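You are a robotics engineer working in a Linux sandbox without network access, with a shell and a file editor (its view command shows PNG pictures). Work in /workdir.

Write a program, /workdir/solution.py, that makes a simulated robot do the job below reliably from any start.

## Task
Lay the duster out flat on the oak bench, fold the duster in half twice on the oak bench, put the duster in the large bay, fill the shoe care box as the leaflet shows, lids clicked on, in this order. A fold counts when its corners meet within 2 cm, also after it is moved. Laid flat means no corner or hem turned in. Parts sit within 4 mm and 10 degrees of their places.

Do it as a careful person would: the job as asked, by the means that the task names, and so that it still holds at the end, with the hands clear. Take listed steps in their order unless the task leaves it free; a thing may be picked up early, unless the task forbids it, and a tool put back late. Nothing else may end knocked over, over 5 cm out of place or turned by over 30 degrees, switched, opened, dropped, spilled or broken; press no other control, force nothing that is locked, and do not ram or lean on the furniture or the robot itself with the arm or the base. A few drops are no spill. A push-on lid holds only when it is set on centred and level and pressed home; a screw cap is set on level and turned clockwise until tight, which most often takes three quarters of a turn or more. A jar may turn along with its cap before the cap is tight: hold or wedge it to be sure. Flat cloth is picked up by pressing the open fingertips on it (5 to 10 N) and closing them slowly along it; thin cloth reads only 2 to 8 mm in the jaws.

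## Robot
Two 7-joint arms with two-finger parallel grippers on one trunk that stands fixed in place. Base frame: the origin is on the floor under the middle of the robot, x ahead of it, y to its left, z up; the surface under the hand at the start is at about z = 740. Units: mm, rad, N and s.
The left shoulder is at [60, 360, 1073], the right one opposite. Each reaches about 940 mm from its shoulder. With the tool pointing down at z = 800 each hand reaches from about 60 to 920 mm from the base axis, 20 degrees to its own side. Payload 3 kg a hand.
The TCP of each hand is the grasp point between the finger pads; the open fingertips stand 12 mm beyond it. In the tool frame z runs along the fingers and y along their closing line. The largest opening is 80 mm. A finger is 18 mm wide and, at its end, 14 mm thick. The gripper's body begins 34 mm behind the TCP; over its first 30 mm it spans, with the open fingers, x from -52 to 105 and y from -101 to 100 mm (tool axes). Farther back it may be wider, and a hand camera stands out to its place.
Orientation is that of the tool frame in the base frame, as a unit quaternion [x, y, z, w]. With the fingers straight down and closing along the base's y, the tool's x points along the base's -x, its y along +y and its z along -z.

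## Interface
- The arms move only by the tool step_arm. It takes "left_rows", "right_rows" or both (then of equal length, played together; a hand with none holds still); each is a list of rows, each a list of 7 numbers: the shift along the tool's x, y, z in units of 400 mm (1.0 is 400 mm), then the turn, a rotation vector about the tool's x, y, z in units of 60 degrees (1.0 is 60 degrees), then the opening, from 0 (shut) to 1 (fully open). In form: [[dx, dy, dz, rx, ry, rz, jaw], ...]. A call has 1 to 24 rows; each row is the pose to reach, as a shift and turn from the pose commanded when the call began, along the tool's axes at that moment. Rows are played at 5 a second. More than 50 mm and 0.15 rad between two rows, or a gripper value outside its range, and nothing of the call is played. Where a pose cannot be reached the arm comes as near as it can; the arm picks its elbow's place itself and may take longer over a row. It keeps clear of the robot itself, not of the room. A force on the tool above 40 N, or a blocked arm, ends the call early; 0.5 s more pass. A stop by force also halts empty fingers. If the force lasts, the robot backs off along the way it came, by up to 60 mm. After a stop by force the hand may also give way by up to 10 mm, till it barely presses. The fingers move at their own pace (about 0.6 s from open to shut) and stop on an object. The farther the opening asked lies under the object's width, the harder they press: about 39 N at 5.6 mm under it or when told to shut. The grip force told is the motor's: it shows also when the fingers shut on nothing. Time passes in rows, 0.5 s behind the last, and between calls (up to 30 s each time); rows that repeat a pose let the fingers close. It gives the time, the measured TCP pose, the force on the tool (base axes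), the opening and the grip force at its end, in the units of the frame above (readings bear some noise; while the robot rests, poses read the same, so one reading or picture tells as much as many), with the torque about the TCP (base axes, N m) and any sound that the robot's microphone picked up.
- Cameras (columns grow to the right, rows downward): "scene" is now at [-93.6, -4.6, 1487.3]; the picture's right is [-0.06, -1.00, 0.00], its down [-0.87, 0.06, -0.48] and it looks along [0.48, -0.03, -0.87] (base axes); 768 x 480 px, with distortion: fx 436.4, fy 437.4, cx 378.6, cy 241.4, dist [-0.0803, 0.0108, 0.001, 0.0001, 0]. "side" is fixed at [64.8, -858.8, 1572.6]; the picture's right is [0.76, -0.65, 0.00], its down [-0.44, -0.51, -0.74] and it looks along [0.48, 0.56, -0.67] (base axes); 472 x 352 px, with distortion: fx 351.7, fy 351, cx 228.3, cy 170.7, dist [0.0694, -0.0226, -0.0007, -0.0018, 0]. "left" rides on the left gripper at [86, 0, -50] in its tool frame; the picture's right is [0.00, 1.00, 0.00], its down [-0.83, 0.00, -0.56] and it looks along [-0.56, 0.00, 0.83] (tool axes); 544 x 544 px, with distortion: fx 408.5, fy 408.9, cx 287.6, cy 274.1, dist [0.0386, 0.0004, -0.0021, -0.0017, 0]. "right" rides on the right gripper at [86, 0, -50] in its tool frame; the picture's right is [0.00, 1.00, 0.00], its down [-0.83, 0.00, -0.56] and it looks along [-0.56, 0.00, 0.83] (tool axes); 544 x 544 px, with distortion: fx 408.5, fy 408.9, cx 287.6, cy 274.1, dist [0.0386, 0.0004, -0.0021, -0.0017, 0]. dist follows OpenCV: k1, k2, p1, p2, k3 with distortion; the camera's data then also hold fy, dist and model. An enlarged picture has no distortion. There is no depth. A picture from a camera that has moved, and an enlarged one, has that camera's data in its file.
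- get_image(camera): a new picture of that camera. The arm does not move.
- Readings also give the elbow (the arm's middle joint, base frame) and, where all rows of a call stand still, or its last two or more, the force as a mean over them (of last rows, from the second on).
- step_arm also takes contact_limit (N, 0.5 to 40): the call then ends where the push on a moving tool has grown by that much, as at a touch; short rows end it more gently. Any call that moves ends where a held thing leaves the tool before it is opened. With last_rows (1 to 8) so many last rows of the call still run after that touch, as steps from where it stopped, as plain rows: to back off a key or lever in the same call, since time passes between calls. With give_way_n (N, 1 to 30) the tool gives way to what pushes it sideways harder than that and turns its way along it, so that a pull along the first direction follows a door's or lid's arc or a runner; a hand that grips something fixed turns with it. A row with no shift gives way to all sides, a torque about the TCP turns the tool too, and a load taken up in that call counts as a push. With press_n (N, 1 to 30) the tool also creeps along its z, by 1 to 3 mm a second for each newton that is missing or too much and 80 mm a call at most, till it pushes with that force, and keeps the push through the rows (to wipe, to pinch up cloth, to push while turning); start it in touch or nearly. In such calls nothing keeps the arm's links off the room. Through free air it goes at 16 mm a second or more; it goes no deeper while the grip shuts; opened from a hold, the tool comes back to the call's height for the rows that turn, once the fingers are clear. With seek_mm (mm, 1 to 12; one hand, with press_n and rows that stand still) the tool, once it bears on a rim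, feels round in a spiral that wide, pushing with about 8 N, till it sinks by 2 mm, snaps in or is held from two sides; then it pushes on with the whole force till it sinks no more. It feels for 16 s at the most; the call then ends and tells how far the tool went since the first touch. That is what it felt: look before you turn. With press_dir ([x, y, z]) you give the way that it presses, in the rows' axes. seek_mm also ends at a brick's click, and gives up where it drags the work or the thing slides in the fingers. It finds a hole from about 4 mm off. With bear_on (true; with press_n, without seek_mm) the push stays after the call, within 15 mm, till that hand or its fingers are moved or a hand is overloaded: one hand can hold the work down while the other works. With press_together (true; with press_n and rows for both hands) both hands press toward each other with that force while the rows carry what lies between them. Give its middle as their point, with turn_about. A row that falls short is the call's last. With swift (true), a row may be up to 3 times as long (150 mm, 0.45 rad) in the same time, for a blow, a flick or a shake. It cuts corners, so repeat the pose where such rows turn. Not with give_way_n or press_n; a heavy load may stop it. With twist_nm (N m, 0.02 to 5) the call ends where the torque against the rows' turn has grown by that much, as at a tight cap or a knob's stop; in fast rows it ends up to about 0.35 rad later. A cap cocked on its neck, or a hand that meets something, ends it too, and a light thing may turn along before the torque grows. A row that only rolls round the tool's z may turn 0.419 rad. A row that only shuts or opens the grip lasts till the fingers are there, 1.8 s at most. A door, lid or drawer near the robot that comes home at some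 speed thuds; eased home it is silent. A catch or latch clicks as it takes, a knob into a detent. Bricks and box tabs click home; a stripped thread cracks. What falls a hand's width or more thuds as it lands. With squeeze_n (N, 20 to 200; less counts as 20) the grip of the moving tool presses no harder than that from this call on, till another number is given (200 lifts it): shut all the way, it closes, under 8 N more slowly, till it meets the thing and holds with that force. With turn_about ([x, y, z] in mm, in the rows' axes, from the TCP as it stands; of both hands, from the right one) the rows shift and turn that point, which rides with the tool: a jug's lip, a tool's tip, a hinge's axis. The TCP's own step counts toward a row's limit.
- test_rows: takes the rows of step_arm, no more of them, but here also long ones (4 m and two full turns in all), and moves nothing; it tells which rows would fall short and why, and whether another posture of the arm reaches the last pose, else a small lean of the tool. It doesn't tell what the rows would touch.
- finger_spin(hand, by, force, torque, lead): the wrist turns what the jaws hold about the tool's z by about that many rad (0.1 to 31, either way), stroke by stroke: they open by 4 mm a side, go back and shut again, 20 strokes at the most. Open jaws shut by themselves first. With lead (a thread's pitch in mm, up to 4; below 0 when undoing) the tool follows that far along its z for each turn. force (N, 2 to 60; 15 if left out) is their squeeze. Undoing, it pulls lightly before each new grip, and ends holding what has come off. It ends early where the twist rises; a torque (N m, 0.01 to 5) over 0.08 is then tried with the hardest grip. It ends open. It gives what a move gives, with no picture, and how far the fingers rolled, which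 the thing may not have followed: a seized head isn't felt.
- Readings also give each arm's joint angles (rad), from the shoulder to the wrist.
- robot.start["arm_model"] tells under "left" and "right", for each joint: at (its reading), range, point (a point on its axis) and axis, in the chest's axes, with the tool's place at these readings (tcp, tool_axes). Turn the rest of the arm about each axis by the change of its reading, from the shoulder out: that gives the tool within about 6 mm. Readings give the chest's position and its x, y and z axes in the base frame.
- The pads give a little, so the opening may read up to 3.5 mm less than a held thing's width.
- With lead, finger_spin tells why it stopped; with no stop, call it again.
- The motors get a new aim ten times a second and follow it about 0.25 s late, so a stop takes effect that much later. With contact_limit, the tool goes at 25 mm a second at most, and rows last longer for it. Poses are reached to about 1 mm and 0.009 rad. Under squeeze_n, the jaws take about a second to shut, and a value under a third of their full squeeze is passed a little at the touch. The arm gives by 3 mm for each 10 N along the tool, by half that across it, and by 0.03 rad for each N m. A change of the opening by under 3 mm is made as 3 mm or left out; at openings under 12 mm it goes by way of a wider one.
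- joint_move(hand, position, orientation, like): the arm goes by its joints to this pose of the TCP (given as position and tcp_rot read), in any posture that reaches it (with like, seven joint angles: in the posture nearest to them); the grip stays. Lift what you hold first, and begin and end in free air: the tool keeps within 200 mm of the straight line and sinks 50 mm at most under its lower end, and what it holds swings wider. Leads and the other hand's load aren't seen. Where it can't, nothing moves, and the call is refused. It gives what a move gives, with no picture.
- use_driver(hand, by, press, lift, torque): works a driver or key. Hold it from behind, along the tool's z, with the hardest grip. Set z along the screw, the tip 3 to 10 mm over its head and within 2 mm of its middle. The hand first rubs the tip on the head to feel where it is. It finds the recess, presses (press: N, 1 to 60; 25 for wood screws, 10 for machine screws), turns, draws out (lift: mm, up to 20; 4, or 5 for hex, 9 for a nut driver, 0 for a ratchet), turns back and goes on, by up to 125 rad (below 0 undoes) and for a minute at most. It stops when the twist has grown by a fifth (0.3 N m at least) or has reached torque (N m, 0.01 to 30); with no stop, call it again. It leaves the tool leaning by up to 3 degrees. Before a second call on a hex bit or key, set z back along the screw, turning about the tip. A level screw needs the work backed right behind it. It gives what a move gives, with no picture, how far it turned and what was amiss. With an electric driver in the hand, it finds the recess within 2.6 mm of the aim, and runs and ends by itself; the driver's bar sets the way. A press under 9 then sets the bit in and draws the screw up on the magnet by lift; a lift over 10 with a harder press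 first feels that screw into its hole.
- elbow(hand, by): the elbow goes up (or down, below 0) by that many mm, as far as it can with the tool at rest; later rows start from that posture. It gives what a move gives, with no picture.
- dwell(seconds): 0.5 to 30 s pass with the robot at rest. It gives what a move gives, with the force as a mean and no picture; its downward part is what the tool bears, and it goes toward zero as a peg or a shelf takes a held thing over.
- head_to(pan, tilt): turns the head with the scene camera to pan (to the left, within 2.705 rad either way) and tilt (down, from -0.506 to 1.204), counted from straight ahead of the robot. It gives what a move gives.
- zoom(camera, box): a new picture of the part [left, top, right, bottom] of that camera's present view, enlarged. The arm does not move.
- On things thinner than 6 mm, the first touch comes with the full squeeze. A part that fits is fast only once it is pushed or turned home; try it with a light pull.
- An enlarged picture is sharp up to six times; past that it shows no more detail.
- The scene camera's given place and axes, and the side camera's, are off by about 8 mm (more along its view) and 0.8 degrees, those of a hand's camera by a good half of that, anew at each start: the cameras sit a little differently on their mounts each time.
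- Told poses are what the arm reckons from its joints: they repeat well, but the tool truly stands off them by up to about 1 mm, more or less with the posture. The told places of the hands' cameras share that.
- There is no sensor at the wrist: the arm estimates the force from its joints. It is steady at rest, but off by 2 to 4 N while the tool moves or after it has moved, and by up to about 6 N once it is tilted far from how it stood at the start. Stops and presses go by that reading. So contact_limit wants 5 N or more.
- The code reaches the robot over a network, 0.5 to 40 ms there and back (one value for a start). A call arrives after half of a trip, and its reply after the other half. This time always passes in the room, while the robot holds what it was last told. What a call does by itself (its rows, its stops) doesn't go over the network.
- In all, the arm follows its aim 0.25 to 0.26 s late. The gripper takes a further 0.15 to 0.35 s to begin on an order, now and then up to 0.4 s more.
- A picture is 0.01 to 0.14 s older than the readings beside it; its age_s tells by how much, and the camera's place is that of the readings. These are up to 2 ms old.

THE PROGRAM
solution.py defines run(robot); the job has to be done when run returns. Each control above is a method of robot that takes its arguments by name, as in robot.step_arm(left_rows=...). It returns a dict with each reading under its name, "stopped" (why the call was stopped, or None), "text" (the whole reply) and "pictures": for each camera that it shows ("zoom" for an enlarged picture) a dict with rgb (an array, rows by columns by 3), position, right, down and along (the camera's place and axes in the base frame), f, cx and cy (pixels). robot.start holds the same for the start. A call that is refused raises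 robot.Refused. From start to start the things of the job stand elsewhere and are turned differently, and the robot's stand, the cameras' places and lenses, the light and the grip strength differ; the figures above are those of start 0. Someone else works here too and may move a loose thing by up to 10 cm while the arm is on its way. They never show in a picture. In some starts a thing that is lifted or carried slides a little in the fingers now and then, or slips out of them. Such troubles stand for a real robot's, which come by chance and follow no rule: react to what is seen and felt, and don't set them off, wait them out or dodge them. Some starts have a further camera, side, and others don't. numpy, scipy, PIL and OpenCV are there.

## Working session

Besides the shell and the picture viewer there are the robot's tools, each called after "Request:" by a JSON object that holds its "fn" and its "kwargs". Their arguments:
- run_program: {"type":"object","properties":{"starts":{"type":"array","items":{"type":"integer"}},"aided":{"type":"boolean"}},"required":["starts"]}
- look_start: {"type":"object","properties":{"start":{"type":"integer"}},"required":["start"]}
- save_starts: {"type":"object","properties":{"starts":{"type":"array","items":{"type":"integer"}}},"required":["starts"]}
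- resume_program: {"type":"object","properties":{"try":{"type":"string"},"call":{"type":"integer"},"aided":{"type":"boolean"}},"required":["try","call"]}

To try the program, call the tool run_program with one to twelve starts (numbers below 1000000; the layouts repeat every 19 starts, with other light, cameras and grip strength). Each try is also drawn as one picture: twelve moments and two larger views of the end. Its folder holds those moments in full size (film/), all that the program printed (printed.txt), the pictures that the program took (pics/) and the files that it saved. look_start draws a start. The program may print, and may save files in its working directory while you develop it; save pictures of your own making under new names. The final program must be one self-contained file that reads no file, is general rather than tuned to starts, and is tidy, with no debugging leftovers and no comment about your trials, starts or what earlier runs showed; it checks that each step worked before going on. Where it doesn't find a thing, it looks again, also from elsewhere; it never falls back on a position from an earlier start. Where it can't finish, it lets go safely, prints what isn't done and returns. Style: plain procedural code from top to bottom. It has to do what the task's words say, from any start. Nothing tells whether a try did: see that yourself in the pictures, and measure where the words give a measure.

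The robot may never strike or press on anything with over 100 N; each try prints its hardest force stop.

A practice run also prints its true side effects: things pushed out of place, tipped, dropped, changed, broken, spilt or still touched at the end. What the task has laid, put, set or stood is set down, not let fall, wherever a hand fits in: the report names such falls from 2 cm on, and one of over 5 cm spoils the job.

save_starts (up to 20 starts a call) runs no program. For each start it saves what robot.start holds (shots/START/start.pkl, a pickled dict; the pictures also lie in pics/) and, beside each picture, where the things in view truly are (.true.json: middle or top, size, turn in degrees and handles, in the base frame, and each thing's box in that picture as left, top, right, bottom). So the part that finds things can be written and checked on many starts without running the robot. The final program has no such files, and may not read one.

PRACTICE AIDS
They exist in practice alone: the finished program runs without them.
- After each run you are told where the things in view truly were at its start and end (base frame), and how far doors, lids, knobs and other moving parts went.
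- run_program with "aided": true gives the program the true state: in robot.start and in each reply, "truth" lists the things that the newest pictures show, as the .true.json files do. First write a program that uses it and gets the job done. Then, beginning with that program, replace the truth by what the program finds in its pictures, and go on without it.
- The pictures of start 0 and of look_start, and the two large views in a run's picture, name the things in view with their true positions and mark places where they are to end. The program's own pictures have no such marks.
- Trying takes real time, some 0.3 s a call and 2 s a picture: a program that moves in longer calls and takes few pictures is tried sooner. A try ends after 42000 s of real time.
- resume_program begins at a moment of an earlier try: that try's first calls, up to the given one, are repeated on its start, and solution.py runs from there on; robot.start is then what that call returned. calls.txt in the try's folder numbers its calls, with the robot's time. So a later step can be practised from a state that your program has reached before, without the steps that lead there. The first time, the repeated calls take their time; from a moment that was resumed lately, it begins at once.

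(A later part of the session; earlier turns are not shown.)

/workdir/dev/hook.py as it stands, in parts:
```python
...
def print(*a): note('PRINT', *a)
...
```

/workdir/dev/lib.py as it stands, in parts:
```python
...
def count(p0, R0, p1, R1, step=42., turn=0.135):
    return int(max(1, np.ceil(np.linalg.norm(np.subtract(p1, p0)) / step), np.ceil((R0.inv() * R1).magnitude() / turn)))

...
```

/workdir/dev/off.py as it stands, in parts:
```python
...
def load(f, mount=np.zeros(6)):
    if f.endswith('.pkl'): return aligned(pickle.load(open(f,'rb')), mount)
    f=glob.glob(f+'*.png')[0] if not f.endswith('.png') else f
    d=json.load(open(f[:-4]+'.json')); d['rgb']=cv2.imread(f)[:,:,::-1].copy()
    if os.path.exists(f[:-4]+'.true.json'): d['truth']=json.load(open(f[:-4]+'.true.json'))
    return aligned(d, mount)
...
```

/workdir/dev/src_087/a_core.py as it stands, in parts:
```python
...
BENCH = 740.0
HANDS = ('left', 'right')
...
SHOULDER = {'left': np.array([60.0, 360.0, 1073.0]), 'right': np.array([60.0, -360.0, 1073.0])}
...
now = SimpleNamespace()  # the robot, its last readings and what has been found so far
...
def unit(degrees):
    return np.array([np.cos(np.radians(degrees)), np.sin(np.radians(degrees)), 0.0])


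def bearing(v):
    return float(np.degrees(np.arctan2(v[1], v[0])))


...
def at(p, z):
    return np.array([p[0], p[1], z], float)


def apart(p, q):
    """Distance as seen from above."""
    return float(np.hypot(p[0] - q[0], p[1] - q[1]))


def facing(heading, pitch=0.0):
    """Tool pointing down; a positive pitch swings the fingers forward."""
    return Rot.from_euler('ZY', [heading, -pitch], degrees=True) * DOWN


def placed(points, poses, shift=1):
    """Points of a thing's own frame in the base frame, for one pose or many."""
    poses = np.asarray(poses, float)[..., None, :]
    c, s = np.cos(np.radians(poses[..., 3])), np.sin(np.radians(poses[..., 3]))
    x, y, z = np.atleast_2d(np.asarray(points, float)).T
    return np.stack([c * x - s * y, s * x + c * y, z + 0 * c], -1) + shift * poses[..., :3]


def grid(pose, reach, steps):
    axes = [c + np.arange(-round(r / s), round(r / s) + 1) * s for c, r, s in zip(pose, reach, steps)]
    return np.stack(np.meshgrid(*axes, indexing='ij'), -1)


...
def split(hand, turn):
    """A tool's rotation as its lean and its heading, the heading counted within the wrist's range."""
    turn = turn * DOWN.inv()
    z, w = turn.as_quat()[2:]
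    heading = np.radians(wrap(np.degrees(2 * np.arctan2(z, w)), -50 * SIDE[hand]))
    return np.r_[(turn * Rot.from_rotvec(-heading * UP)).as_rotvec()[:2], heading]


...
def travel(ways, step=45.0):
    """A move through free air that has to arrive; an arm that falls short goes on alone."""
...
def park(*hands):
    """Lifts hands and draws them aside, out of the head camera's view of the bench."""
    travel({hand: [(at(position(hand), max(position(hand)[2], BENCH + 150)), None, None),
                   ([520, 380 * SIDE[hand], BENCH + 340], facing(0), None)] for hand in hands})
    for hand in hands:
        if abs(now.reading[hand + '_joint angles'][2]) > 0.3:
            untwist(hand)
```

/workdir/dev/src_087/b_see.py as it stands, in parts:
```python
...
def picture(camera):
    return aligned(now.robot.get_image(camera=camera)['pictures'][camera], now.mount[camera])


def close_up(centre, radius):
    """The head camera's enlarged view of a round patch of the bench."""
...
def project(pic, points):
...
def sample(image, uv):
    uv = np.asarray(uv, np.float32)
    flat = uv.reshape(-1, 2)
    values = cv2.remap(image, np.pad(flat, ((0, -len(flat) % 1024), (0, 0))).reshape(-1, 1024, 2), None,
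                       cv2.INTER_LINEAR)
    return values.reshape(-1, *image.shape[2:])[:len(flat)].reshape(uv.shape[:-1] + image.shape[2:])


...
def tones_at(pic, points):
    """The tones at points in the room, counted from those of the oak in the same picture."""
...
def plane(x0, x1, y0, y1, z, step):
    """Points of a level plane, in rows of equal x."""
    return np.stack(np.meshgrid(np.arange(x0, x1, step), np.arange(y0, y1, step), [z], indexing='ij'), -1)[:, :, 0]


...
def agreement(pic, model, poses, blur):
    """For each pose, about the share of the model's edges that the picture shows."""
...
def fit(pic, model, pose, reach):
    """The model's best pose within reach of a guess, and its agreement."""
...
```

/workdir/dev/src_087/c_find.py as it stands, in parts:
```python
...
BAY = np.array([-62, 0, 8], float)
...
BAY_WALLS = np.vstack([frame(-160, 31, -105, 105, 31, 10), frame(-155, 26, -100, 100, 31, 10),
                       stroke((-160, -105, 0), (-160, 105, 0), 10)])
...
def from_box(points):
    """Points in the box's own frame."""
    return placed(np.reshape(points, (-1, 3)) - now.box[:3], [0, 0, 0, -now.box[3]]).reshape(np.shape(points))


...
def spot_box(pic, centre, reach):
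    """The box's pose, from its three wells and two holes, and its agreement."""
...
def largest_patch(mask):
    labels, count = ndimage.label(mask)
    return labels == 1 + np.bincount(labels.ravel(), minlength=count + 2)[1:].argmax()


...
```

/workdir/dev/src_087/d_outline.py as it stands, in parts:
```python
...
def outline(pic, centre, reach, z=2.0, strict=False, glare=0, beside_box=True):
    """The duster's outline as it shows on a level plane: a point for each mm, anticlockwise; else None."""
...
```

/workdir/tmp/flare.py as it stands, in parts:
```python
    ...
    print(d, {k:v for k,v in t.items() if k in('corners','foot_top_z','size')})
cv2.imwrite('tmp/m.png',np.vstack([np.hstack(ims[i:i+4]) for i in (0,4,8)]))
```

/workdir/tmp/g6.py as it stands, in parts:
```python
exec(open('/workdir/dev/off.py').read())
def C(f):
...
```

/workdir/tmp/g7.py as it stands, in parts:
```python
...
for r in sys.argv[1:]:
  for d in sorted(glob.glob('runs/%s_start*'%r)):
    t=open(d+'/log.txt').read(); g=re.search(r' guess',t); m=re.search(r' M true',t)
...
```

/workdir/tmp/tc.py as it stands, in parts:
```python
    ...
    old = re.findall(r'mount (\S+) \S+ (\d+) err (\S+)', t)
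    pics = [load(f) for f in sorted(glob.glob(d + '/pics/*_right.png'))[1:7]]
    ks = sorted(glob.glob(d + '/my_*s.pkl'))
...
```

```bash
cd /workdir; cat dev/off.py; sed -n 200,260p src/a_core.py; cat src/b_see.py | sed -n 1,140p; grep -h "bay SPREAD" runs/086_start605/log.txt runs/084_start575/log.txt runs/084_start574/log.txt runs/083_start563/log.txt | cut -c1-250; grep -n "def _cloth" -A22 dev/hook.py
```

```text
import os, sys, glob, pickle, json, re, time
os.chdir('/workdir')
for _f in sorted(glob.glob('src/[a-e]_*.py')): exec(open(_f).read())
sys.path.insert(0,'dev'); from mont import mont
np.set_printoptions(precision=2, suppress=True, linewidth=200)
def note(*a, **k): pass
def load(f, mount=np.zeros(6)):
    if f.endswith('.pkl'): return aligned(pickle.load(open(f,'rb')), mount)
    f=glob.glob(f+'*.png')[0] if not f.endswith('.png') else f
    d=json.load(open(f[:-4]+'.json')); d['rgb']=cv2.imread(f)[:,:,::-1].copy()
    if os.path.exists(f[:-4]+'.true.json'): d['truth']=json.load(open(f[:-4]+'.true.json'))
    return aligned(d, mount)
def things(p,n): 
    t=p['truth']; t=t['things'] if isinstance(t,dict) else t
    return [x for x in t if x['name']==n]
def draw(pic, items, crop=None, k=2):
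    im=cv2.resize(pic['rgb'][:,:,::-1],None,fx=k,fy=k,interpolation=cv2.INTER_CUBIC); al=[]
    for model,pose in items:
        uv=(project(pic,placed(model[:,:3],pose))+.5)*k-.5; al.append(uv)
        for u,v in uv: cv2.circle(im,(int(round(u*8)),int(round(v*8))),9,(0,255,0),-1,cv2.LINE_AA,3)
    if crop:
        al=np.vstack(al); c=(al.min(0)+al.max(0))/2; s=int((al.max(0)-al.min(0)).max()+crop)
        im=cv2.getRectSubPix(im,(s,s),tuple(map(float,c)))
    return im
def radial(pic, pose, rs, blur=0.8):
    return np.array([np.sqrt(edge_strength(pic, ring(r,0,n=120), pose, blur)[0]).mean() for r in rs])
def peaks(xs, v): return [(round(float(xs[i]),2), round(float(v[i]),2)) for i in range(1,len(v)-1) if v[i]>v[i-1] and v[i]>=v[i+1] and v[i]>0.15]
NAME={'tin':'polish tin','lid':'polish lid','brush':'shining brush','dauber':'polish dauber'}
def park(*hands):
    """Lifts hands and draws them aside, out of the head camera's view of the bench."""
    travel({hand: [(at(position(hand), max(position(hand)[2], BENCH + 150)), None, None),
                   ([520, 380 * SIDE[hand], BENCH + 340], facing(0), None)] for hand in hands})
    for hand in hands:
        if abs(now.reading[hand + '_joint angles'][2]) > 0.3:
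            untwist(hand)


# ---------------------------------------------------------------- pictures and edge models

def aligned(pic, mount):
    """A picture with its camera's place corrected by a shift and a turn along the camera's own axes."""
    axes = np.array([pic['right'], pic['down'], pic['along']], float).T
    return dict(pic, at=pic['position'] + axes @ mount[:3], axes=axes @ Rot.from_rotvec(mount[3:]).as_matrix())


def picture(camera):
    return aligned(now.robot.get_image(camera=camera)['pictures'][camera], now.mount[camera])


def close_up(centre, radius):
    """The head camera's enlarged view of a round patch of the bench."""
    height, width = now.view['rgb'].shape[:2]
    uv = project(now.view, np.vstack([ring(radius, BENCH + z, *centre[:2])[:, :3] for z in (0, 60)]))
    size = np.array([width, height])
    half = size * min(0.5, (np.ptp(uv, axis=0) / size).max() / 2)
    middle = np.clip((uv.min(0) + uv.max(0)) / 2, half, size - half)
    reply = now.robot.zoom(camera='scene', box=np.r_[middle - half, middle + half].tolist())
    return aligned(reply['pictures']['zoom'], now.mount['scene'])


def views(centre, radius):
    """Pictures of a patch of the bench: from the head, again with the free hands aside, then from one of them."""
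    yield close_up(centre, radius)
    free = [hand for hand in HANDS if now.jaw[hand] > 0]
    park(*free)
    yield close_up(centre, 1.4 * radius)
    hand = min(free, key=lambda hand: apart(SHOULDER[hand], centre))
    way, back = bearing(centre[:3] - SHOULDER[hand]), np.clip(apart(centre, SHOULDER[hand]) - 620, 0, 210)
    travel({hand: [(at(centre[:3] - back * unit(way), BENCH + 330), facing(way, back / 7 - 25), None)]})
    pic = picture(hand)
    park(hand)
    yield pic


def project(pic, points):
    c = (np.asarray(points) - pic['at']) @ pic['axes']
    depth = np.maximum(c[..., 2], 1.0)
    x, y = np.clip(c[..., 0] / depth, -1.5, 1.5), np.clip(c[..., 1] / depth, -1.5, 1.5)
    if 'dist' in pic:
        k1, k2, p1, p2, k3 = pic['dist']
        r2 = x * x + y * y
        k = 1 + r2 * (k1 + r2 * (k2 + r2 * k3))
        x, y = x * k + 2 * p1 * x * y + p2 * (r2 + 2 * x * x), y * k + p1 * (r2 + 2 * y * y) + 2 * p2 * x * y
    return np.stack([pic['f'] * x + pic['cx'], pic.get('fy', pic['f']) * y + pic['cy']], -1)


def sample(image, uv):
    uv = np.asarray(uv, np.float32)
    flat = uv.reshape(-1, 2)
    values = cv2.remap(image, np.pad(flat, ((0, -len(flat) % 1024), (0, 0))).reshape(-1, 1024, 2), None,
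                       cv2.INTER_LINEAR)
    return values.reshape(-1, *image.shape[2:])[:len(flat)].reshape(uv.shape[:-1] + image.shape[2:])


def tones(rgb):
    """Brightness, redness and yellowness on a log scale."""
    red, green, blue = np.moveaxis(np.log(rgb.astype(np.float32) + 8), -1, 0)
    return np.stack([green, red - green, green - blue], -1)


def tones_at(pic, points):
    """The tones at points in the room, counted from those of the oak in the same picture."""
    if 'oak' not in pic:
        t = tones(pic['rgb'][::3, ::3]).reshape(-1, 3)
        oak = ((t > [4.2, 0.02, 0.08]) & (t < [5.5, 0.36, 0.42])).all(1)
        pic['oak'] = np.median(t[oak] if oak.any() else t, axis=0)
    return tones(sample(pic['rgb'], project(pic, points))) - pic['oak']


def plane(x0, x1, y0, y1, z, step):
    """Points of a level plane, in rows of equal x."""
    return np.stack(np.meshgrid(np.arange(x0, x1, step), np.arange(y0, y1, step), [z], indexing='ij'), -1)[:, :, 0]


def in_view(pic, points, margin=0):
    uv = project(pic, points)
    return ((uv >= margin) & (uv < np.array(pic['rgb'].shape[1::-1]) - 1 - margin)).all(-1)


def pixels_per_mm(pic, p):
    return pic['f'] / np.linalg.norm(np.asarray(p)[:3] - pic['at'])


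def edge_field(pic, blur):
    """Squared colour gradients of a picture: their mean over all directions, and how they vary with it."""
    blur = round(blur, 1)
    if blur not in pic:
        image = cv2.GaussianBlur(np.log(pic['rgb'].astype(np.float32) + 25), (0, 0), blur)
        gx, gy = (cv2.Sobel(image, -1, i, 1 - i, ksize=1) * blur for i in (1, 0))
        pic[blur] = np.dstack([v.mean(2) / 2 for v in (gx * gx + gy * gy, gx * gx - gy * gy, 2 * gx * gy)])
    return pic[blur]


def ring(radius, z, x=0.0, y=0.0, n=32):
    """A model's round edge: rows of a point and the edge's direction there."""
    a = np.arange(n) * 2 * np.pi / n
    return np.stack([x + radius * np.cos(a), y + radius * np.sin(a), z + 0 * a, -np.sin(a), np.cos(a), 0 * a], 1)


def stroke(p, q, n):
    """A model's straight edge."""
    p, way = np.array(p, float), np.subtract(q, p)
    return np.array([[*(p + way * (i + 0.5) / n), *(way / np.linalg.norm(way))] for i in range(n)])


def frame(x0, x1, y0, y1, z, n):
    corners = [(x0, y0, z), (x1, y0, z), (x1, y1, z), (x0, y1, z)]
    return np.vstack([stroke(corners[i - 1], corners[i], n) for i in range(4)])


def edge_strength(pic, model, poses, blur):
    """The picture's gradient across and along the model's edges, at each point and for each pose."""
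    points = placed(model[:, :3], poses)
    uv = project(pic, points)
    tu, tv = np.moveaxis(project(pic, points + placed(model[:, 3:], poses, 0)) - uv, -1, 0)
    mean, straight, slanted = np.moveaxis(sample(edge_field(pic, blur), uv), -1, 0)
    along = (straight * (tu * tu - tv * tv) + 2 * slanted * tu * tv) / (tu * tu + tv * tv + 1e-9)
    return np.sqrt(np.maximum(mean - along, 0)), np.sqrt(np.maximum(mean + along, 0))


def agreement(pic, model, poses, blur):
    """For each pose, about the share of the model's edges that the picture shows."""
    flat = np.reshape(poses, (-1, 4))
    scores = []
    for some in np.array_split(flat, len(flat) * len(model) // 100000 + 1):
        across, along = edge_strength(pic, model, some, blur)
        scores.append(((across - along) / (across + along + 0.03)).mean(-1))
    return np.concatenate(scores).reshape(np.shape(poses)[:-1])


def fit(pic, model, pose, reach):
    """The model's best pose within reach of a guess, and its agreement."""
    k = pixels_per_mm(pic, pose)
    steps = np.array([1, 1, 1.5, 57 / np.hypot(model[:, 0], model[:, 1]).max()]) * max(1.0, 1 / k)
    poses = grid(pose, reach, steps).reshape(-1, 4)
194|298 bay SPREAD 19/19[[-13,-1,-3],[-17,-5,1],[0,3,1]] z752 [-76.3,-101.7] [105.3,95.8]
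196|300 bay SPREAD 19/19[[-13,-1,-3],[-17,-5,1],[0,3,1]] z752 [-76.0,-78.5] [105.4,93.3]
199|303 bay SPREAD 19/19[[-13,-1,-3],[-17,-5,1],[0,3,1]] z752 [-73.8,-78.2] [82.1,86.7]
168|253 bay SPREAD 19/18[[-14,-2,-1],[-16,-6,8],[0,2,2]] z750 [-73.1,-103.2] [106.0,95.8]
170|254 bay SPREAD 19/18[[-14,-2,-1],[-16,-6,8],[0,2,2]] z750 [-72.5,-103.3] [105.2,96.0]
173|257 bay SPREAD 19/18[[-14,-2,-1],[-16,-6,8],[0,2,2]] z750 [-70.3,-78.6] [81.6,85.4]
165|243 bay SPREAD 21/21[[-7,5,-3],[-16,-13,-2],[-1,-6,-2]] z752 [-79.3,-102.0] [106.7,96.7]
167|244 bay SPREAD 21/21[[-7,5,-3],[-16,-13,-2],[-1,-6,-2]] z752 [-79.1,-103.0] [106.1,96.2]
170|247 bay SPREAD 21/21[[-7,5,-3],[-16,-13,-2],[-1,-6,-2]] z752 [-76.0,-78.0] [78.8,81.9]
163|264 bay SPREAD 27/27[[-12,13,-1],[-20,-13,-1],[-2,2,2]] z750 [-79.2,-102.7] [107.3,97.3]
165|266 bay SPREAD 27/27[[-12,13,-1],[-20,-13,-1],[-2,2,2]] z750 [-79.7,-101.5] [106.7,97.1]
168|269 bay SPREAD 27/27[[-12,13,-1],[-20,-13,-1],[-2,2,2]] z750 [-83.6,-77.4] [73.4,88.3]
460|678 bay SPREAD 27/27[[-12,13,-1],[-20,-13,-1],[-1,2,2]] z750 [-80.1,-103.0] [106.4,97.0]
462|679 bay SPREAD 27/27[[-12,13,-1],[-20,-13,-1],[-1,2,2]] z750 [-80.5,-103.2] [106.1,97.2]
466|684 bay SPREAD 27/27[[-12,13,-1],[-20,-13,-1],[-1,2,2]] z750 [-84.4,-77.7] [74.7,87.9]
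61:def _cloth():
62-    d = true_things('duster')
63-    if not d: return ''
64-    c = np.array(d[0]['own_corners']); pairs = [(i, j) for i in range(4) for j in range(i)]
65-    far = max(np.linalg.norm(c[i] - c[j]) for i, j in pairs); flat = max(apart(c[i], c[j]) for i, j in pairs); l = _layers(d)
66-    m = [1, -_dev.side, 1]
67-    if far < 80: return 'SPREAD %.0f/%.0f' % (far, flat) + _fmt((placed(l[:3] - l[3], [0, 0, 0, -_dev.yaw]) * m).round().astype(int)) + ' z%d' % l[3][2]
68-    if d[0]['lies_open'] < 0.6 and apart(c[0], c[1]) < 70: return 'FOLD1 L' + _fmt(placed(c[1] - c[0], [0, 0, 0, -_dev.yaw])[0].round().astype(int)) + ' R' + _fmt(placed(c[2] - c[3], [0, 0, 0, -_dev.yaw])[0].round().astype(int)) + _fmt(c[[0, 3], 2].astype(int))
69-    return 'OPEN %s ' % d[0]['lies_open'] + _fmt(c.astype(int))
70-_dev.yaw = 0; _dev.side = 1
71-def note_sheet(s):
72-    if s is not None: _dev.yaw = s.yaw
73-    note(_cloth(), s and (s.sides.round().astype(int), round(s.stray), round(s.yaw)))
74-def note_cloth(tag):
75-    note_keep('d', close_up(now.duster, 240)); note(tag, _cloth())
76-def note_hand(hand, tag):
77-    note_keep(hand[0], picture(hand)); d = true_things('duster')
78-    if d:
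79-        c = np.array(d[0]['own_corners']); p = at(position(hand), BENCH)
80-        c = _layers(d); note(tag, ['TB23'[i] + _fmt(((c[i] - p) * [-1, 1, 1]).round().astype(int)) for i in (0, 3, 2, 1) if apart(c[i], p) < 185])
81-def note_spread(hand, tag):
82-    note_keep(hand[0], picture(hand)); _dev.yaw = 180; note('@' + tag, _cloth())
83-def note_fold(tag, hand, p):
```

```bash
cd /workdir; cat > tmp/bay.py <<'E'
exec(open('/workdir/dev/off.py').read())
import sys
now.stowed=[]; now.leaflet=None
tiles=[]; store={}
for s in (2021,2022,2027,2014,2016,2017,2019,2020,2023,2025,2029,2031):
    fs=sorted(glob.glob('runs/087_start%d/pics/*.png'%s)); names=[f.split('/')[-1][:-4] for f in fs]
    first=next(i for i,n in enumerate(names) if n.endswith('left') and int(n[:3])>120)
    prev=names[first-6:first]
    z=[n for n in prev if n.endswith('zoom')][-1]
    r=prev[-1] if prev[-1].endswith('right') else None
    for n in [z]+([r] if r else []):
        pic=load('runs/087_start%d/pics/%s.png'%(s,n))
        box,score=spot_box(pic,[620,-380,BENCH],240)
        now.box=box; store[s,n]=box
        pts=plane(-175,45,-120,120,12,0.7)[::-1,::-1]
        P=placed(pts.reshape(-1,3),box).reshape(pts.shape)
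        im=np.ascontiguousarray(sample(pic['rgb'],project(pic,P))[:,:,::-1])
        def px(x,y): return (int((120-y)/0.7),int((45-x)/0.7))
        cv2.rectangle(im,px(26,100),px(-155,-100),(0,255,0),1)
        cv2.putText(im,'%d %s %.2f'%(s,n,score),(3,14),0,0.5,(255,0,0),2); tiles.append(im)
        print(s,prev,n,box.round(),round(score,2))
pickle.dump(store,open('tmp/boxes.pkl','wb'))
cols=5
while len(tiles)%cols: tiles.append(np.zeros_like(tiles[0]))
cv2.imwrite('tmp/m.png',np.vstack([np.hstack(tiles[i:i+cols]) for i in range(0,len(tiles),cols)]))
E
time python3 tmp/bay.py | cut -c1-160
```

```text
2021 ['168_right', '177_right', '181_zoom', '182_zoom', '184_zoom', '187_right'] 184_zoom [ 557. -363.  740.  -28.] 0.6
2021 ['168_right', '177_right', '181_zoom', '182_zoom', '184_zoom', '187_right'] 187_right [ 521. -343.  740.  -27.] 0.77
2022 ['167_right', '174_right', '179_zoom', '180_zoom', '182_zoom', '184_right'] 182_zoom [ 513. -416.  740.  -12.] 0.67
2022 ['167_right', '174_right', '179_zoom', '180_zoom', '182_zoom', '184_right'] 184_right [ 503. -386.  740.  -12.] 0.56
2027 ['166_zoom', '167_zoom', '169_right', '176_right', '181_zoom', '182_zoom'] 182_zoom [ 623. -429.  740.    4.] 0.56
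2014 ['169_right', '176_right', '181_zoom', '182_zoom', '184_zoom', '186_right'] 184_zoom [ 569. -411.  740.   -5.] 0.72
2014 ['169_right', '176_right', '181_zoom', '182_zoom', '184_zoom', '186_right'] 186_right [ 694. -427.  740.  174.] 0.38
2016 ['169_right', '177_right', '181_zoom', '182_zoom', '184_zoom', '186_right'] 184_zoom [ 668. -278.  740.   -6.] 0.72
2016 ['169_right', '177_right', '181_zoom', '182_zoom', '184_zoom', '186_right'] 186_right [ 669. -272.  740.   -7.] 0.61
2017 ['167_right', '174_right', '179_zoom', '180_zoom', '182_zoom', '184_right'] 182_zoom [ 650. -375.  740.  -15.] 0.66
2017 ['167_right', '174_right', '179_zoom', '180_zoom', '182_zoom', '184_right'] 184_right [ 623. -370.  740.  -15.] 0.48
2019 ['171_right', '179_right', '183_zoom', '184_zoom', '186_zoom', '188_right'] 186_zoom [ 584. -288.  740.   -8.] 0.65
2019 ['171_right', '179_right', '183_zoom', '184_zoom', '186_zoom', '188_right'] 188_right [ 599. -310.  740.   -7.] 0.58
2020 ['170_zoom', '171_zoom', '173_right', '182_right', '186_zoom', '187_zoom'] 187_zoom [ 524. -360.  740.  -31.] 0.74
2023 ['171_zoom', '173_right', '182_right', '183_zoom', '187_zoom', '188_zoom'] 188_zoom [ 633. -286.  740.  -30.] 0.71
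2025 ['174_right', '182_right', '186_zoom', '187_zoom', '189_zoom', '191_right'] 189_zoom [ 525. -372.  740.  -27.] 0.71
2025 ['174_right', '182_right', '186_zoom', '187_zoom', '189_zoom', '191_right'] 191_right [ 535. -379.  740.  -27.] 0.72
2029 ['166_zoom', '167_zoom', '169_right', '178_right', '182_zoom', '183_zoom'] 183_zoom [ 671. -293.  740.  -21.] 0.73
2031 ['181_right', '182_zoom', '186_zoom', '187_zoom', '189_zoom', '192_right'] 189_zoom [ 577. -327.  740.   -9.] 0.63
2031 ['181_right', '182_zoom', '186_zoom', '187_zoom', '189_zoom', '192_right'] 192_right [ 596. -353.  740.  -10.] 0.41
real	1m0.431s
user	0m59.400s
sys	0m3.444s
```

View /workdir/tmp/m.png

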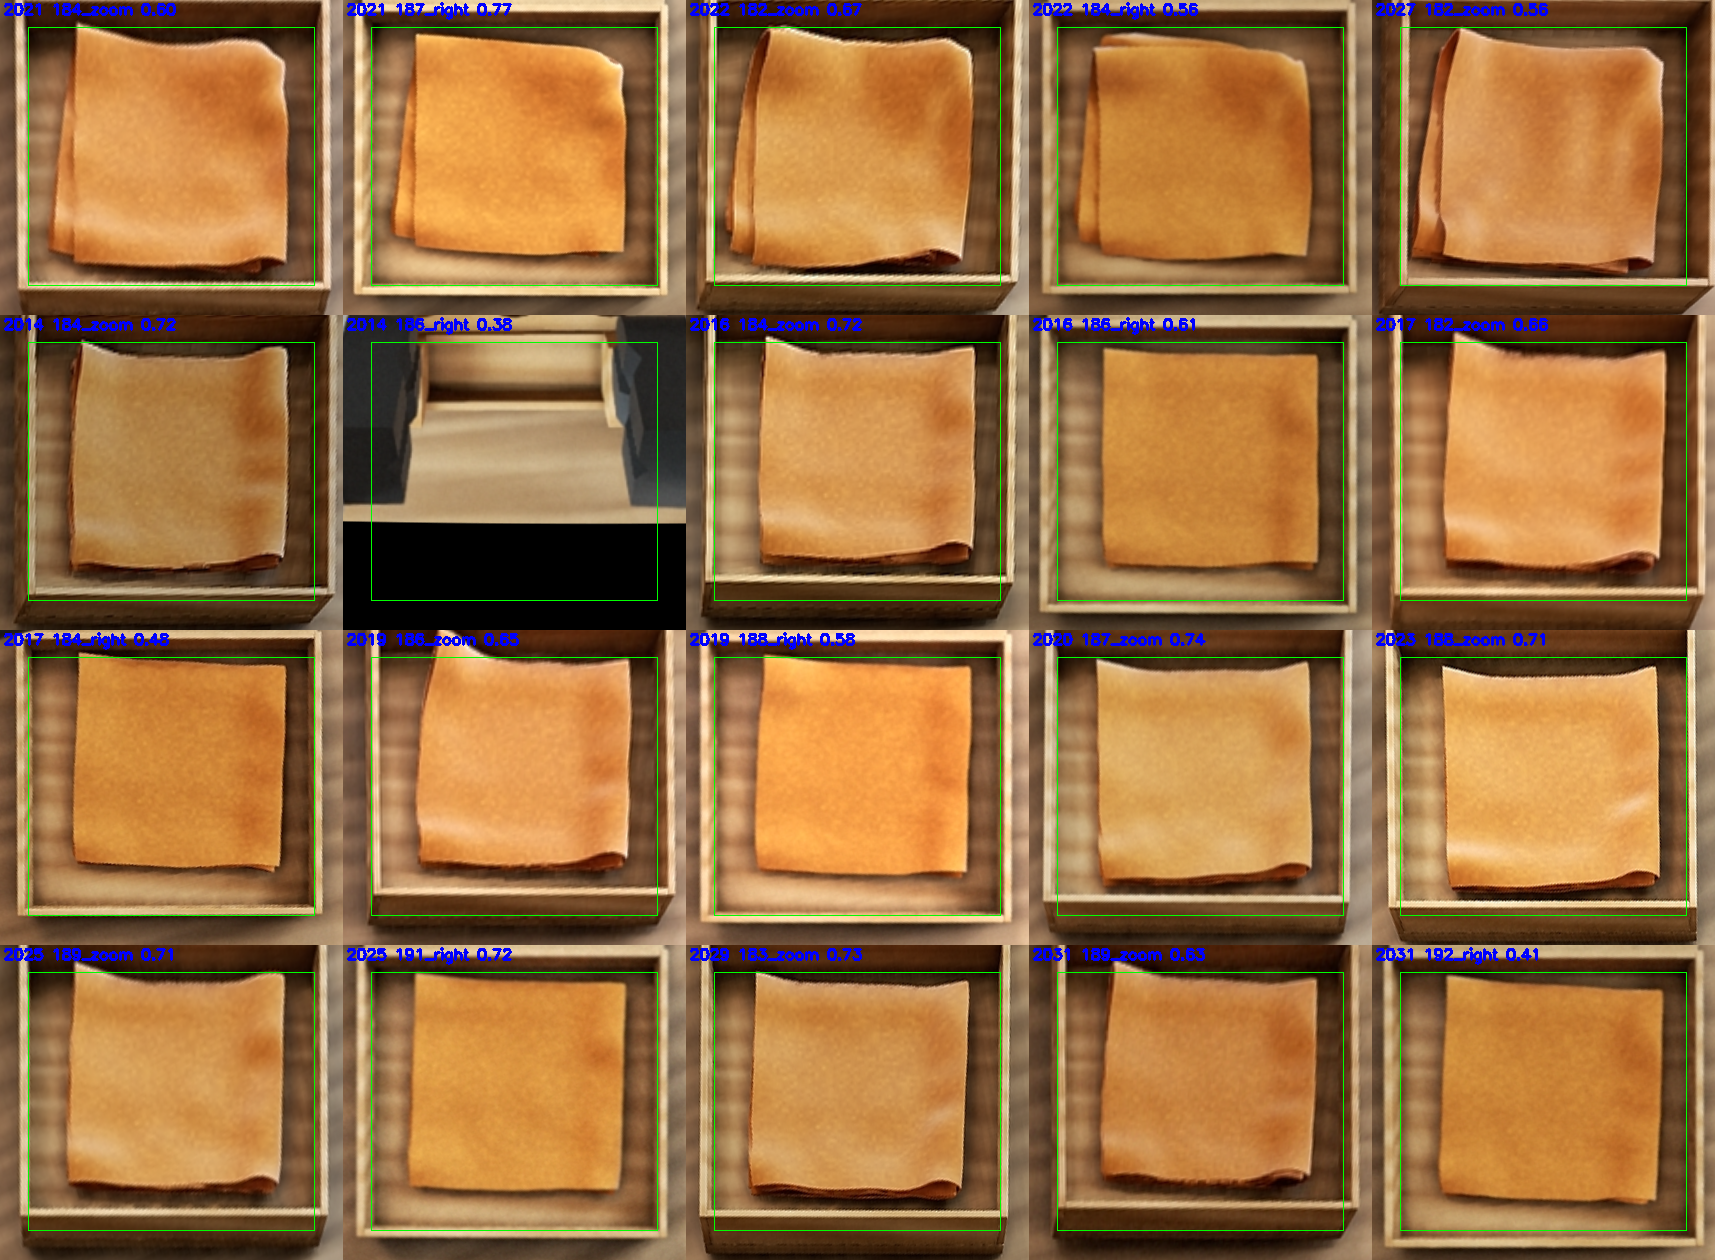

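```bash
cd /workdir; cat > tmp/bay2.py <<'E'
exec(open('/workdir/dev/off.py').read())
from multiprocessing import Pool
now.stowed=[]; now.leaflet=None
def one(d):
    out=[]
    fs=sorted(glob.glob(d+'/pics/*_right.png'))
    log=open(d+'/log.txt').read() if os.path.exists(d+'/log.txt') else ''
    true=re.findall(r'bay (SPREAD \S+)',log)
    for f in fs:
        j=json.load(open(f[:-4]+'.json')); n=int(f.split('/')[-1][:3])
        if not(n>130 and j['position'][2]>1120 and j['position'][1]<-200 and j['along'][2]<-0.9 and n<330): continue
        pic=load(f); c=pic['at']+pic['axes'][:,2]*(pic['at'][2]-BENCH)/-pic['axes'][2,2]
        poses=grid([c[0]+75,c[1]-10,BENCH,-12],[70,70,0,24],[3,3,1,2]).reshape(-1,4)
        box,score=fit(pic,BAY_WALLS,poses[agreement(pic,BAY_WALLS,poses,1.5).argmax()],(3,3,0,1))
        now.box=box; bay=placed(BAY,box)[0]
        rim=outline(pic,bay,220,11,strict=True,beside_box=False)
        if rim is None: continue
        r=from_box(rim); corner=r[(r@[-0.35,1,0]).argmax()]
        lag=corner[1]-r[np.abs(r[:,0]-corner[0]-10)<10,1].min()
        pts=plane(-175,45,-120,120,11,1)[::-1,::-1]
        im=np.ascontiguousarray(sample(pic['rgb'],project(pic,placed(pts.reshape(-1,3),box).reshape(pts.shape)))[:,:,::-1])
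        for x,y,_ in r[::4]: cv2.circle(im,(int(119-y),int(44-x)),0,(0,255,0))
        cv2.circle(im,(int(119-corner[1]),int(44-corner[0])),3,(255,0,0))
        cv2.putText(im,'%s %.0f'%(d[5:].replace('start',''),lag),(3,14),0,0.5,(255,0,0),2)
        out.append((im,'%s %d %.2f corner %s len %.0f %s'%(d[5:],n,score,corner[:2].round(),lag,true[-1:])))
        break
    return out
ds=[d for r in ('083','084','085','086','087') for d in sorted(glob.glob('runs/%s_start*'%r))]
res=[o for r in Pool(os.cpu_count()).map(one,ds) for o in r]
for _,t in res: print(t)
tiles=[im for im,_ in res]; cols=8
while len(tiles)%cols: tiles.append(np.zeros_like(tiles[0]))
cv2.imwrite('tmp/m.png',np.vstack([np.hstack(tiles[i:i+cols]) for i in range(0,len(tiles),cols)]))
E
nproc; time timeout 200 python3 tmp/bay2.py; python3 -c "
import cv2
im=cv2.imread('/workdir/runs/083_start551/film.png'); cv2.imwrite('/workdir/tmp/n.png', im[600:])"
```

```text
2
083_start551 182 0.74 corner [-108.   85.] len 165 ['SPREAD 5/2[[0,2,-3],[0,0,2],[1,2,1]]']
083_start554 181 0.71 corner [-126.   71.] len 149 ['SPREAD 5/2[[-1,1,-1],[-1,-1,4],[1,0,2]]']
083_start556 180 0.52 corner [-144.   74.] len 171 ['SPREAD 32/26[[-13,22,-11],[2,3,9],[2,4,6]]']
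083_start557 183 0.72 corner [-120.   71.] len 151 ['SPREAD 9/6[[-2,-3,-2],[0,2,4],[0,2,2]]']
083_start558 184 0.71 corner [-122.   73.] len 149 ['SPREAD 11/9[[0,1,-6],[1,8,2],[0,8,1]]']
083_start560 183 0.77 corner [-123.   77.] len 155 ['SPREAD 5/4[[0,1,-2],[0,2,3],[2,3,1]]']
083_start563 193 0.74 corner [-130.   87.] len 162 ['SPREAD 27/27[[-12,13,-1],[-20,-13,-1],[-1,2,2]]']
083_start566 181 0.69 corner [-122.   74.] len 151 ['SPREAD 6/4[[-3,-2,-2],[-4,-1,4],[1,0,2]]']
084_start572 200 0.73 corner [-106.   93.] len 173 ['SPREAD 6/6[[1,5,-1],[1,4,4],[4,5,2]]']
084_start573 197 0.69 corner [-118.   68.] len 147 ['SPREAD 6/5[[-1,5,-1],[-3,1,3],[1,3,3]]']
084_start574 196 0.68 corner [-128.   74.] len 154 ['SPREAD 21/21[[-7,5,-3],[-16,-13,-2],[-1,-6,-2]]']
084_start575 199 0.68 corner [-118.   85.] len 167 ['SPREAD 19/18[[-14,-2,-1],[-16,-6,8],[0,2,2]]']
084_start576 198 0.67 corner [-124.   80.] len 158 ['SPREAD 7/7[[2,3,-1],[0,1,2],[4,6,2]]']
084_start577 202 0.76 corner [-114.   69.] len 149 ['SPREAD 8/8[[1,5,-2],[2,6,3],[4,7,2]]']
084_start581 198 0.73 corner [-132.   68.] len 149 ['SPREAD 9/9[[-3,1,-2],[3,2,1],[4,7,1]]']
084_start585 197 0.73 corner [-119.   71.] len 149 ['SPREAD 5/5[[1,3,-2],[0,1,2],[3,4,2]]']
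085_start1007 192 0.74 corner [-126.   85.] len 163 []
085_start1011 190 0.70 corner [-127.   67.] len 146 []
085_start1012 218 0.72 corner [-106.   92.] len 170 []
085_start1015 193 0.72 corner [-124.   74.] len 144 []
085_start1021 190 0.78 corner [-128.   73.] len 150 []
085_start1023 188 0.71 corner [-121.   71.] len 154 []
086_start1012 194 0.72 corner [-128.   93.] len 169 ['SPREAD 8/8[[2,5,-2],[2,4,3],[4,7,2]]']
086_start574 196 0.67 corner [-123.   78.] len 158 ['SPREAD 7/4[[-1,4,-1],[1,0,5],[2,2,1]]']
086_start575 210 0.69 corner [-112.   96.] len 172 ['SPREAD 54/54[[-2,2,-4],[-41,-26,-4],[1,8,2]]']
086_start599 211 0.64 corner [-116.   84.] len 161 ['SPREAD 51/51[[-1,2,-3],[-39,-16,-2],[2,13,2]]']
086_start603 213 0.71 corner [-117.   91.] len 168 ['SPREAD 49/49[[-7,26,-1],[-38,-11,-1],[1,14,5]]']
086_start605 227 0.75 corner [-121.   85.] len 163 ['SPREAD 19/19[[-13,-1,-3],[-17,-5,1],[0,3,1]]']
086_start607 211 0.65 corner [-127.   79.] len 156 ['SPREAD 22/21[[-9,15,0],[-16,-5,5],[1,3,2]]']
087_start2014 186 0.73 corner [-122.   84.] len 163 []
087_start2016 186 0.71 corner [-125.   66.] len 148 []
087_start2017 184 0.69 corner [-117.   65.] len 144 []
087_start2019 188 0.69 corner [-124.   68.] len 146 []
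087_start2021 187 0.75 corner [-114.   84.] len 163 []
087_start2022 184 0.74 corner [-125.   84.] len 161 []
087_start2025 191 0.67 corner [-130.   84.] len 161 []
087_start2031 192 0.68 corner [-123.   73.] len 151 []
real	0m32.458s
user	0m56.881s
sys	0m5.593s
```

View /workdir/tmp/m.png

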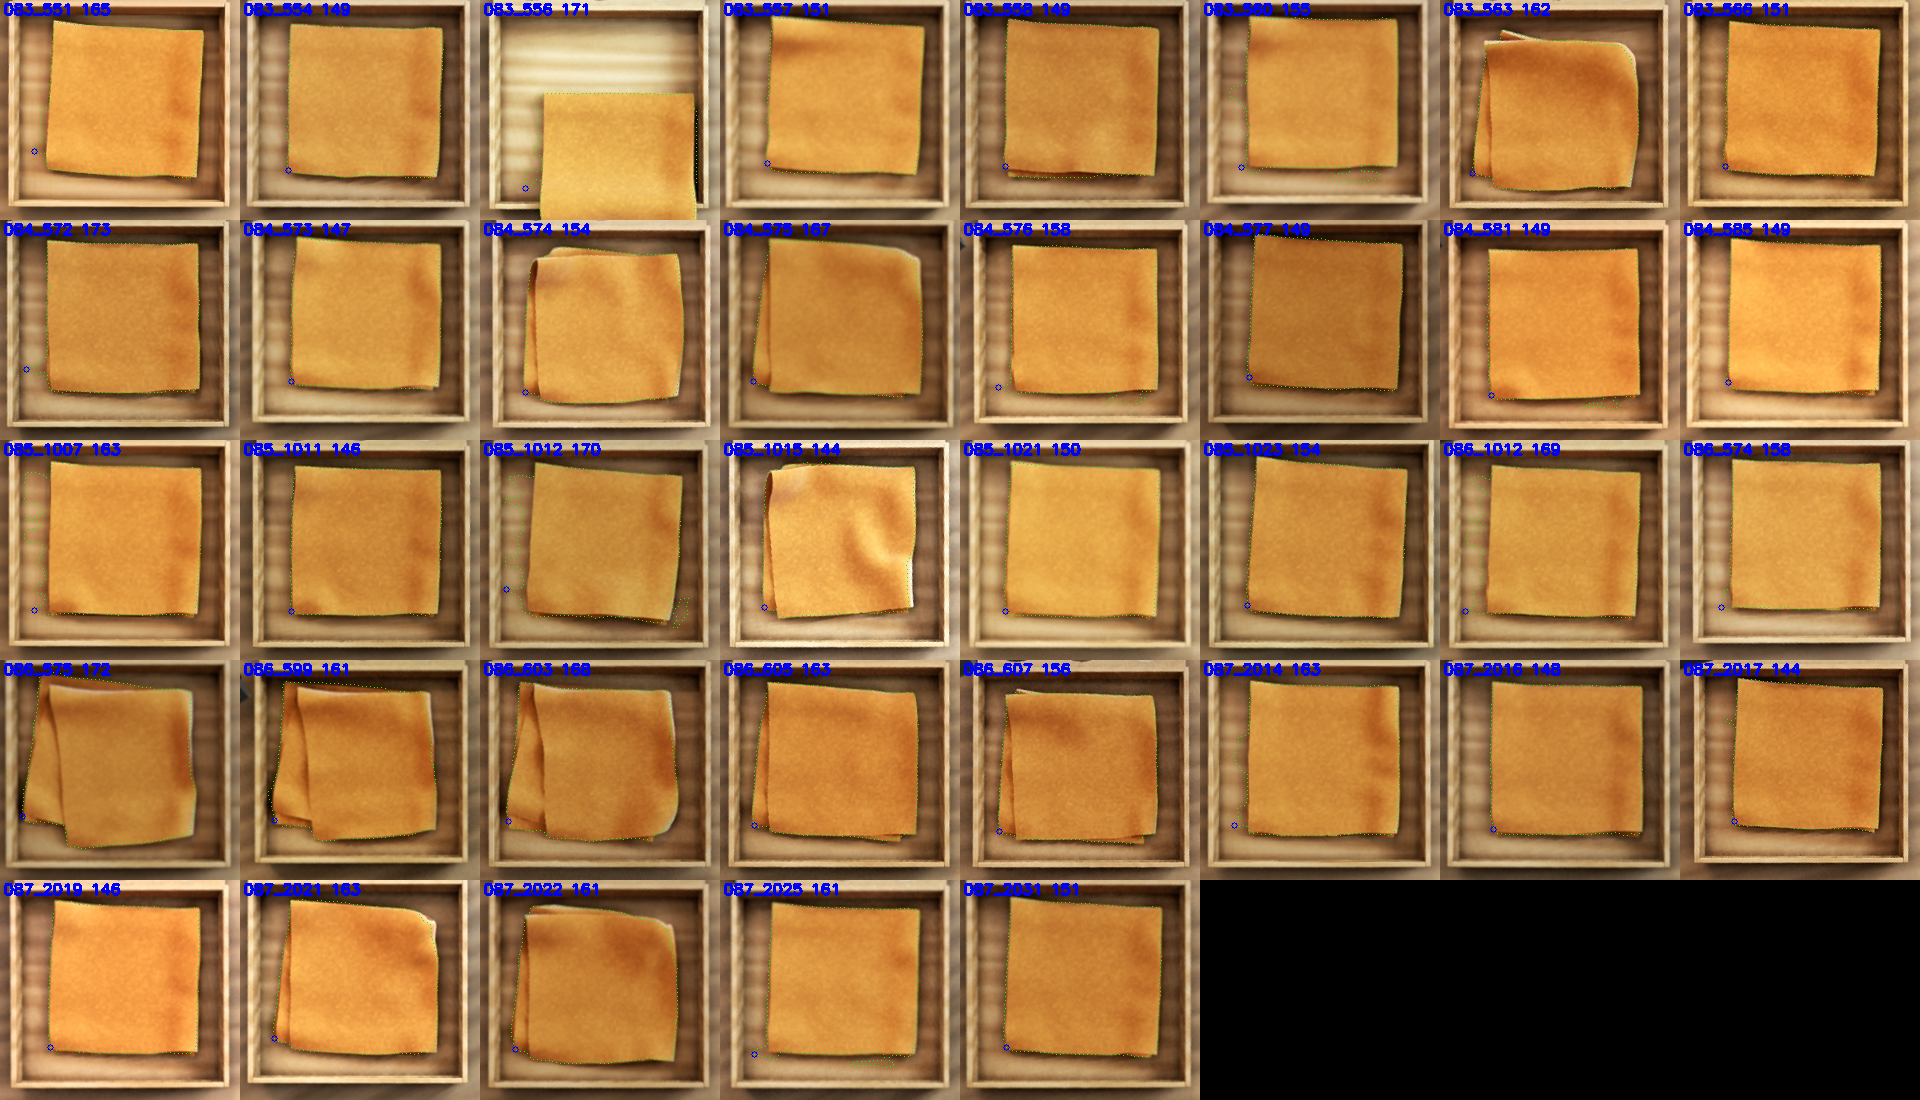

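View /workdir/tmp/n.png

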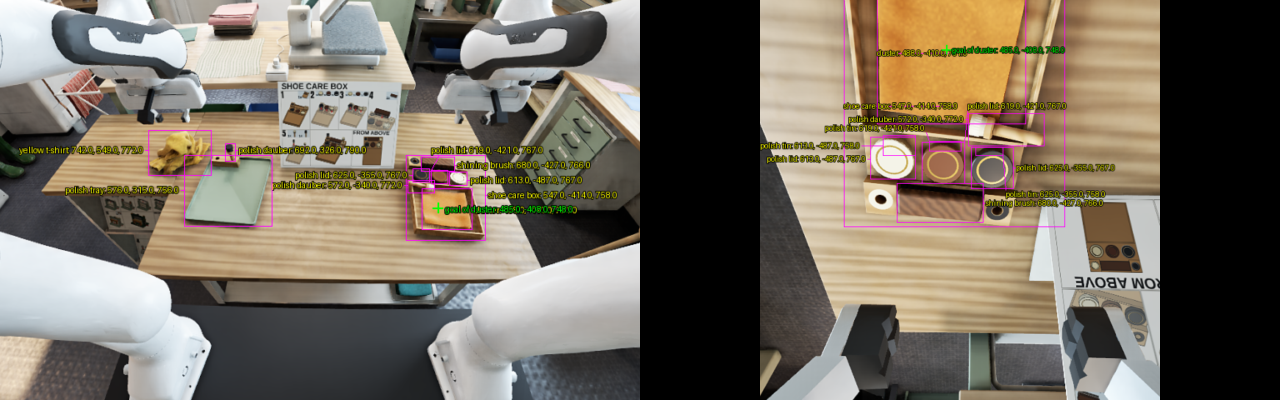

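```bash
cd /workdir; python3 - <<'E'
import re
def sub(f, a, b):
    t=open(f).read(); assert t.count(a)==1, (f, a, t.count(a)); open(f,'w').write(t.replace(a,b))
sub('src/b_see.py', '''def views(centre, radius):
    """Pictures of a patch of the bench: from the head, again with the free hands aside, then from one of them."""
    yield close_up(centre, radius)
    free = [hand for hand in HANDS if now.jaw[hand] > 0]
    park(*free)
    yield close_up(centre, 1.4 * radius)
    hand = min(free, key=lambda hand: apart(SHOULDER[hand], centre))
    way, back = bearing(centre[:3] - SHOULDER[hand]), np.clip(apart(centre, SHOULDER[hand]) - 620, 0, 210)
    travel({hand: [(at(centre[:3] - back * unit(way), BENCH + 330), facing(way, back / 7 - 25), None)]})
    pic = picture(hand)
    park(hand)
    yield pic
''', '''def overhead(hand, centre):
    """A hand's picture from high above a patch of the bench."""
    way, back = bearing(centre[:3] - SHOULDER[hand]), np.clip(apart(centre, SHOULDER[hand]) - 620, 0, 210)
    travel({hand: [(at(centre[:3] - back * unit(way), BENCH + 330), facing(way, back / 7 - 25), None)]})
    return picture(hand)


def views(centre, radius):
    """Pictures of a patch of the bench: from the head, again with the free hands aside, then from one of them."""
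    yield close_up(centre, radius)
    free = [hand for hand in HANDS if now.jaw[hand] > 0]
    park(*free)
    yield close_up(centre, 1.4 * radius)
    hand = min(free, key=lambda hand: apart(SHOULDER[hand], centre))
    pic = overhead(hand, centre)
    park(hand)
    yield pic
''')
open('src/d_outline.py','a').write('''

def open_corner(pic, box):
    """In the box's frame: the outermost of the duster's loose corners in the bay, and the y of its fold opposite; else None."""
    points = plane(-152, 24, -97, 98, 11, 1)
    depth = ndimage.gaussian_filter(tones_at(pic, placed(points.reshape(-1, 3), box).reshape(points.shape))[..., 1:].sum(-1), 1)
    cloth, floor = np.median(depth[60:-60, 60:-60]), np.median(np.r_[depth[:6].ravel(), depth[:, -6:].ravel()])
    mask = largest_patch(ndimage.binary_opening(depth > (cloth + floor) / 2, np.ones((7, 7))))
    if not 17000 < mask.sum() < 27000:
        return None
    points = points[mask]
    corner = points[(points @ [-0.35, 1, 0]).argmax()]
    return corner, points[np.abs(points[:, 0] - corner[0] - 10) < 10, 1].min()
''')
t=open('tmp/bay2.py').read()
a=t.index("        rim=outline("); b=t.index("        pts=plane(")
t=t[:a]+"""        found=open_corner(pic,box)
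        if found is None: print(d,'none'); found=np.zeros(3),0
        corner=found[0]; lag=corner[1]-found[1]; r=[]
"""+t[b:]
t=t.replace("box,score=fit(pic,BAY_WALLS,poses[agreement(pic,BAY_WALLS,poses,1.5).argmax()],(3,3,0,1))",
"""cf='tmp/cache_%s.pkl'%d[5:]
        if not os.path.exists(cf): pickle.dump(fit(pic,BAY_WALLS,poses[agreement(pic,BAY_WALLS,poses,1.5).argmax()],(3,3,0,1)),open(cf,'wb'))
        box,score=pickle.load(open(cf,'rb'))""")
open('tmp/bay2.py','w').write(t)
E
timeout 200 python3 tmp/bay2.py | cut -c1-70
```

```text
runs/083_start556 none
083_start551 182 0.74 corner [-125   74] len 158 ['SPREAD 5/2[[0,2,-3]
083_start554 181 0.71 corner [-128   72] len 154 ['SPREAD 5/2[[-1,1,-1
083_start556 180 0.52 corner [0. 0.] len 0 ['SPREAD 32/26[[-13,22,-11]
083_start557 183 0.72 corner [-121   72] len 156 ['SPREAD 9/6[[-2,-3,-
083_start558 184 0.71 corner [-131   73] len 152 ['SPREAD 11/9[[0,1,-6
083_start560 183 0.77 corner [-122   71] len 147 ['SPREAD 5/4[[0,1,-2]
083_start563 193 0.74 corner [-130   88] len 162 ['SPREAD 27/27[[-12,1
083_start566 181 0.69 corner [-125   75] len 161 ['SPREAD 6/4[[-3,-2,-
084_start572 200 0.73 corner [-124   72] len 159 ['SPREAD 6/6[[1,5,-1]
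084_start573 197 0.69 corner [-121   68] len 146 ['SPREAD 6/5[[-1,5,-1
084_start574 196 0.68 corner [-127   76] len 154 ['SPREAD 21/21[[-7,5,
084_start575 199 0.68 corner [-115   87] len 174 ['SPREAD 19/18[[-14,-
084_start576 198 0.67 corner [-120   68] len 144 ['SPREAD 7/7[[2,3,-1]
084_start577 202 0.76 corner [-115   70] len 157 ['SPREAD 8/8[[1,5,-2]
084_start581 198 0.73 corner [-132   69] len 157 ['SPREAD 9/9[[-3,1,-2
084_start585 197 0.73 corner [-119   72] len 159 ['SPREAD 5/5[[1,3,-2]
085_start1007 192 0.74 corner [-127   73] len 149 []
085_start1011 190 0.70 corner [-129   68] len 144 []
085_start1012 218 0.72 corner [-127   73] len 145 []
085_start1015 193 0.72 corner [-125   76] len 145 []
085_start1021 190 0.78 corner [-125   75] len 150 []
085_start1023 188 0.71 corner [-121   73] len 153 []
086_start1012 194 0.72 corner [-129   74] len 148 ['SPREAD 8/8[[2,5,-2
086_start574 196 0.67 corner [-121   69] len 147 ['SPREAD 7/4[[-1,4,-1
086_start575 210 0.69 corner [-116   97] len 168 ['SPREAD 54/54[[-2,2,
086_start599 211 0.64 corner [-113   91] len 188 ['SPREAD 51/51[[-1,2,
086_start603 213 0.71 corner [-113   97] len 178 ['SPREAD 49/49[[-7,26
086_start605 227 0.75 corner [-118   88] len 168 ['SPREAD 19/19[[-13,-
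086_start607 211 0.65 corner [-127   81] len 156 ['SPREAD 22/21[[-9,15
087_start2014 186 0.73 corner [-128   73] len 150 []
087_start2016 186 0.71 corner [-124   68] len 153 []
087_start2017 184 0.69 corner [-115   67] len 155 []
087_start2019 188 0.69 corner [-124   69] len 145 []
087_start2021 187 0.75 corner [-113   87] len 169 []
087_start2022 184 0.74 corner [-125   86] len 165 []
087_start2025 191 0.67 corner [-128   72] len 147 []
087_start2031 192 0.68 corner [-122   75] len 157 []
```

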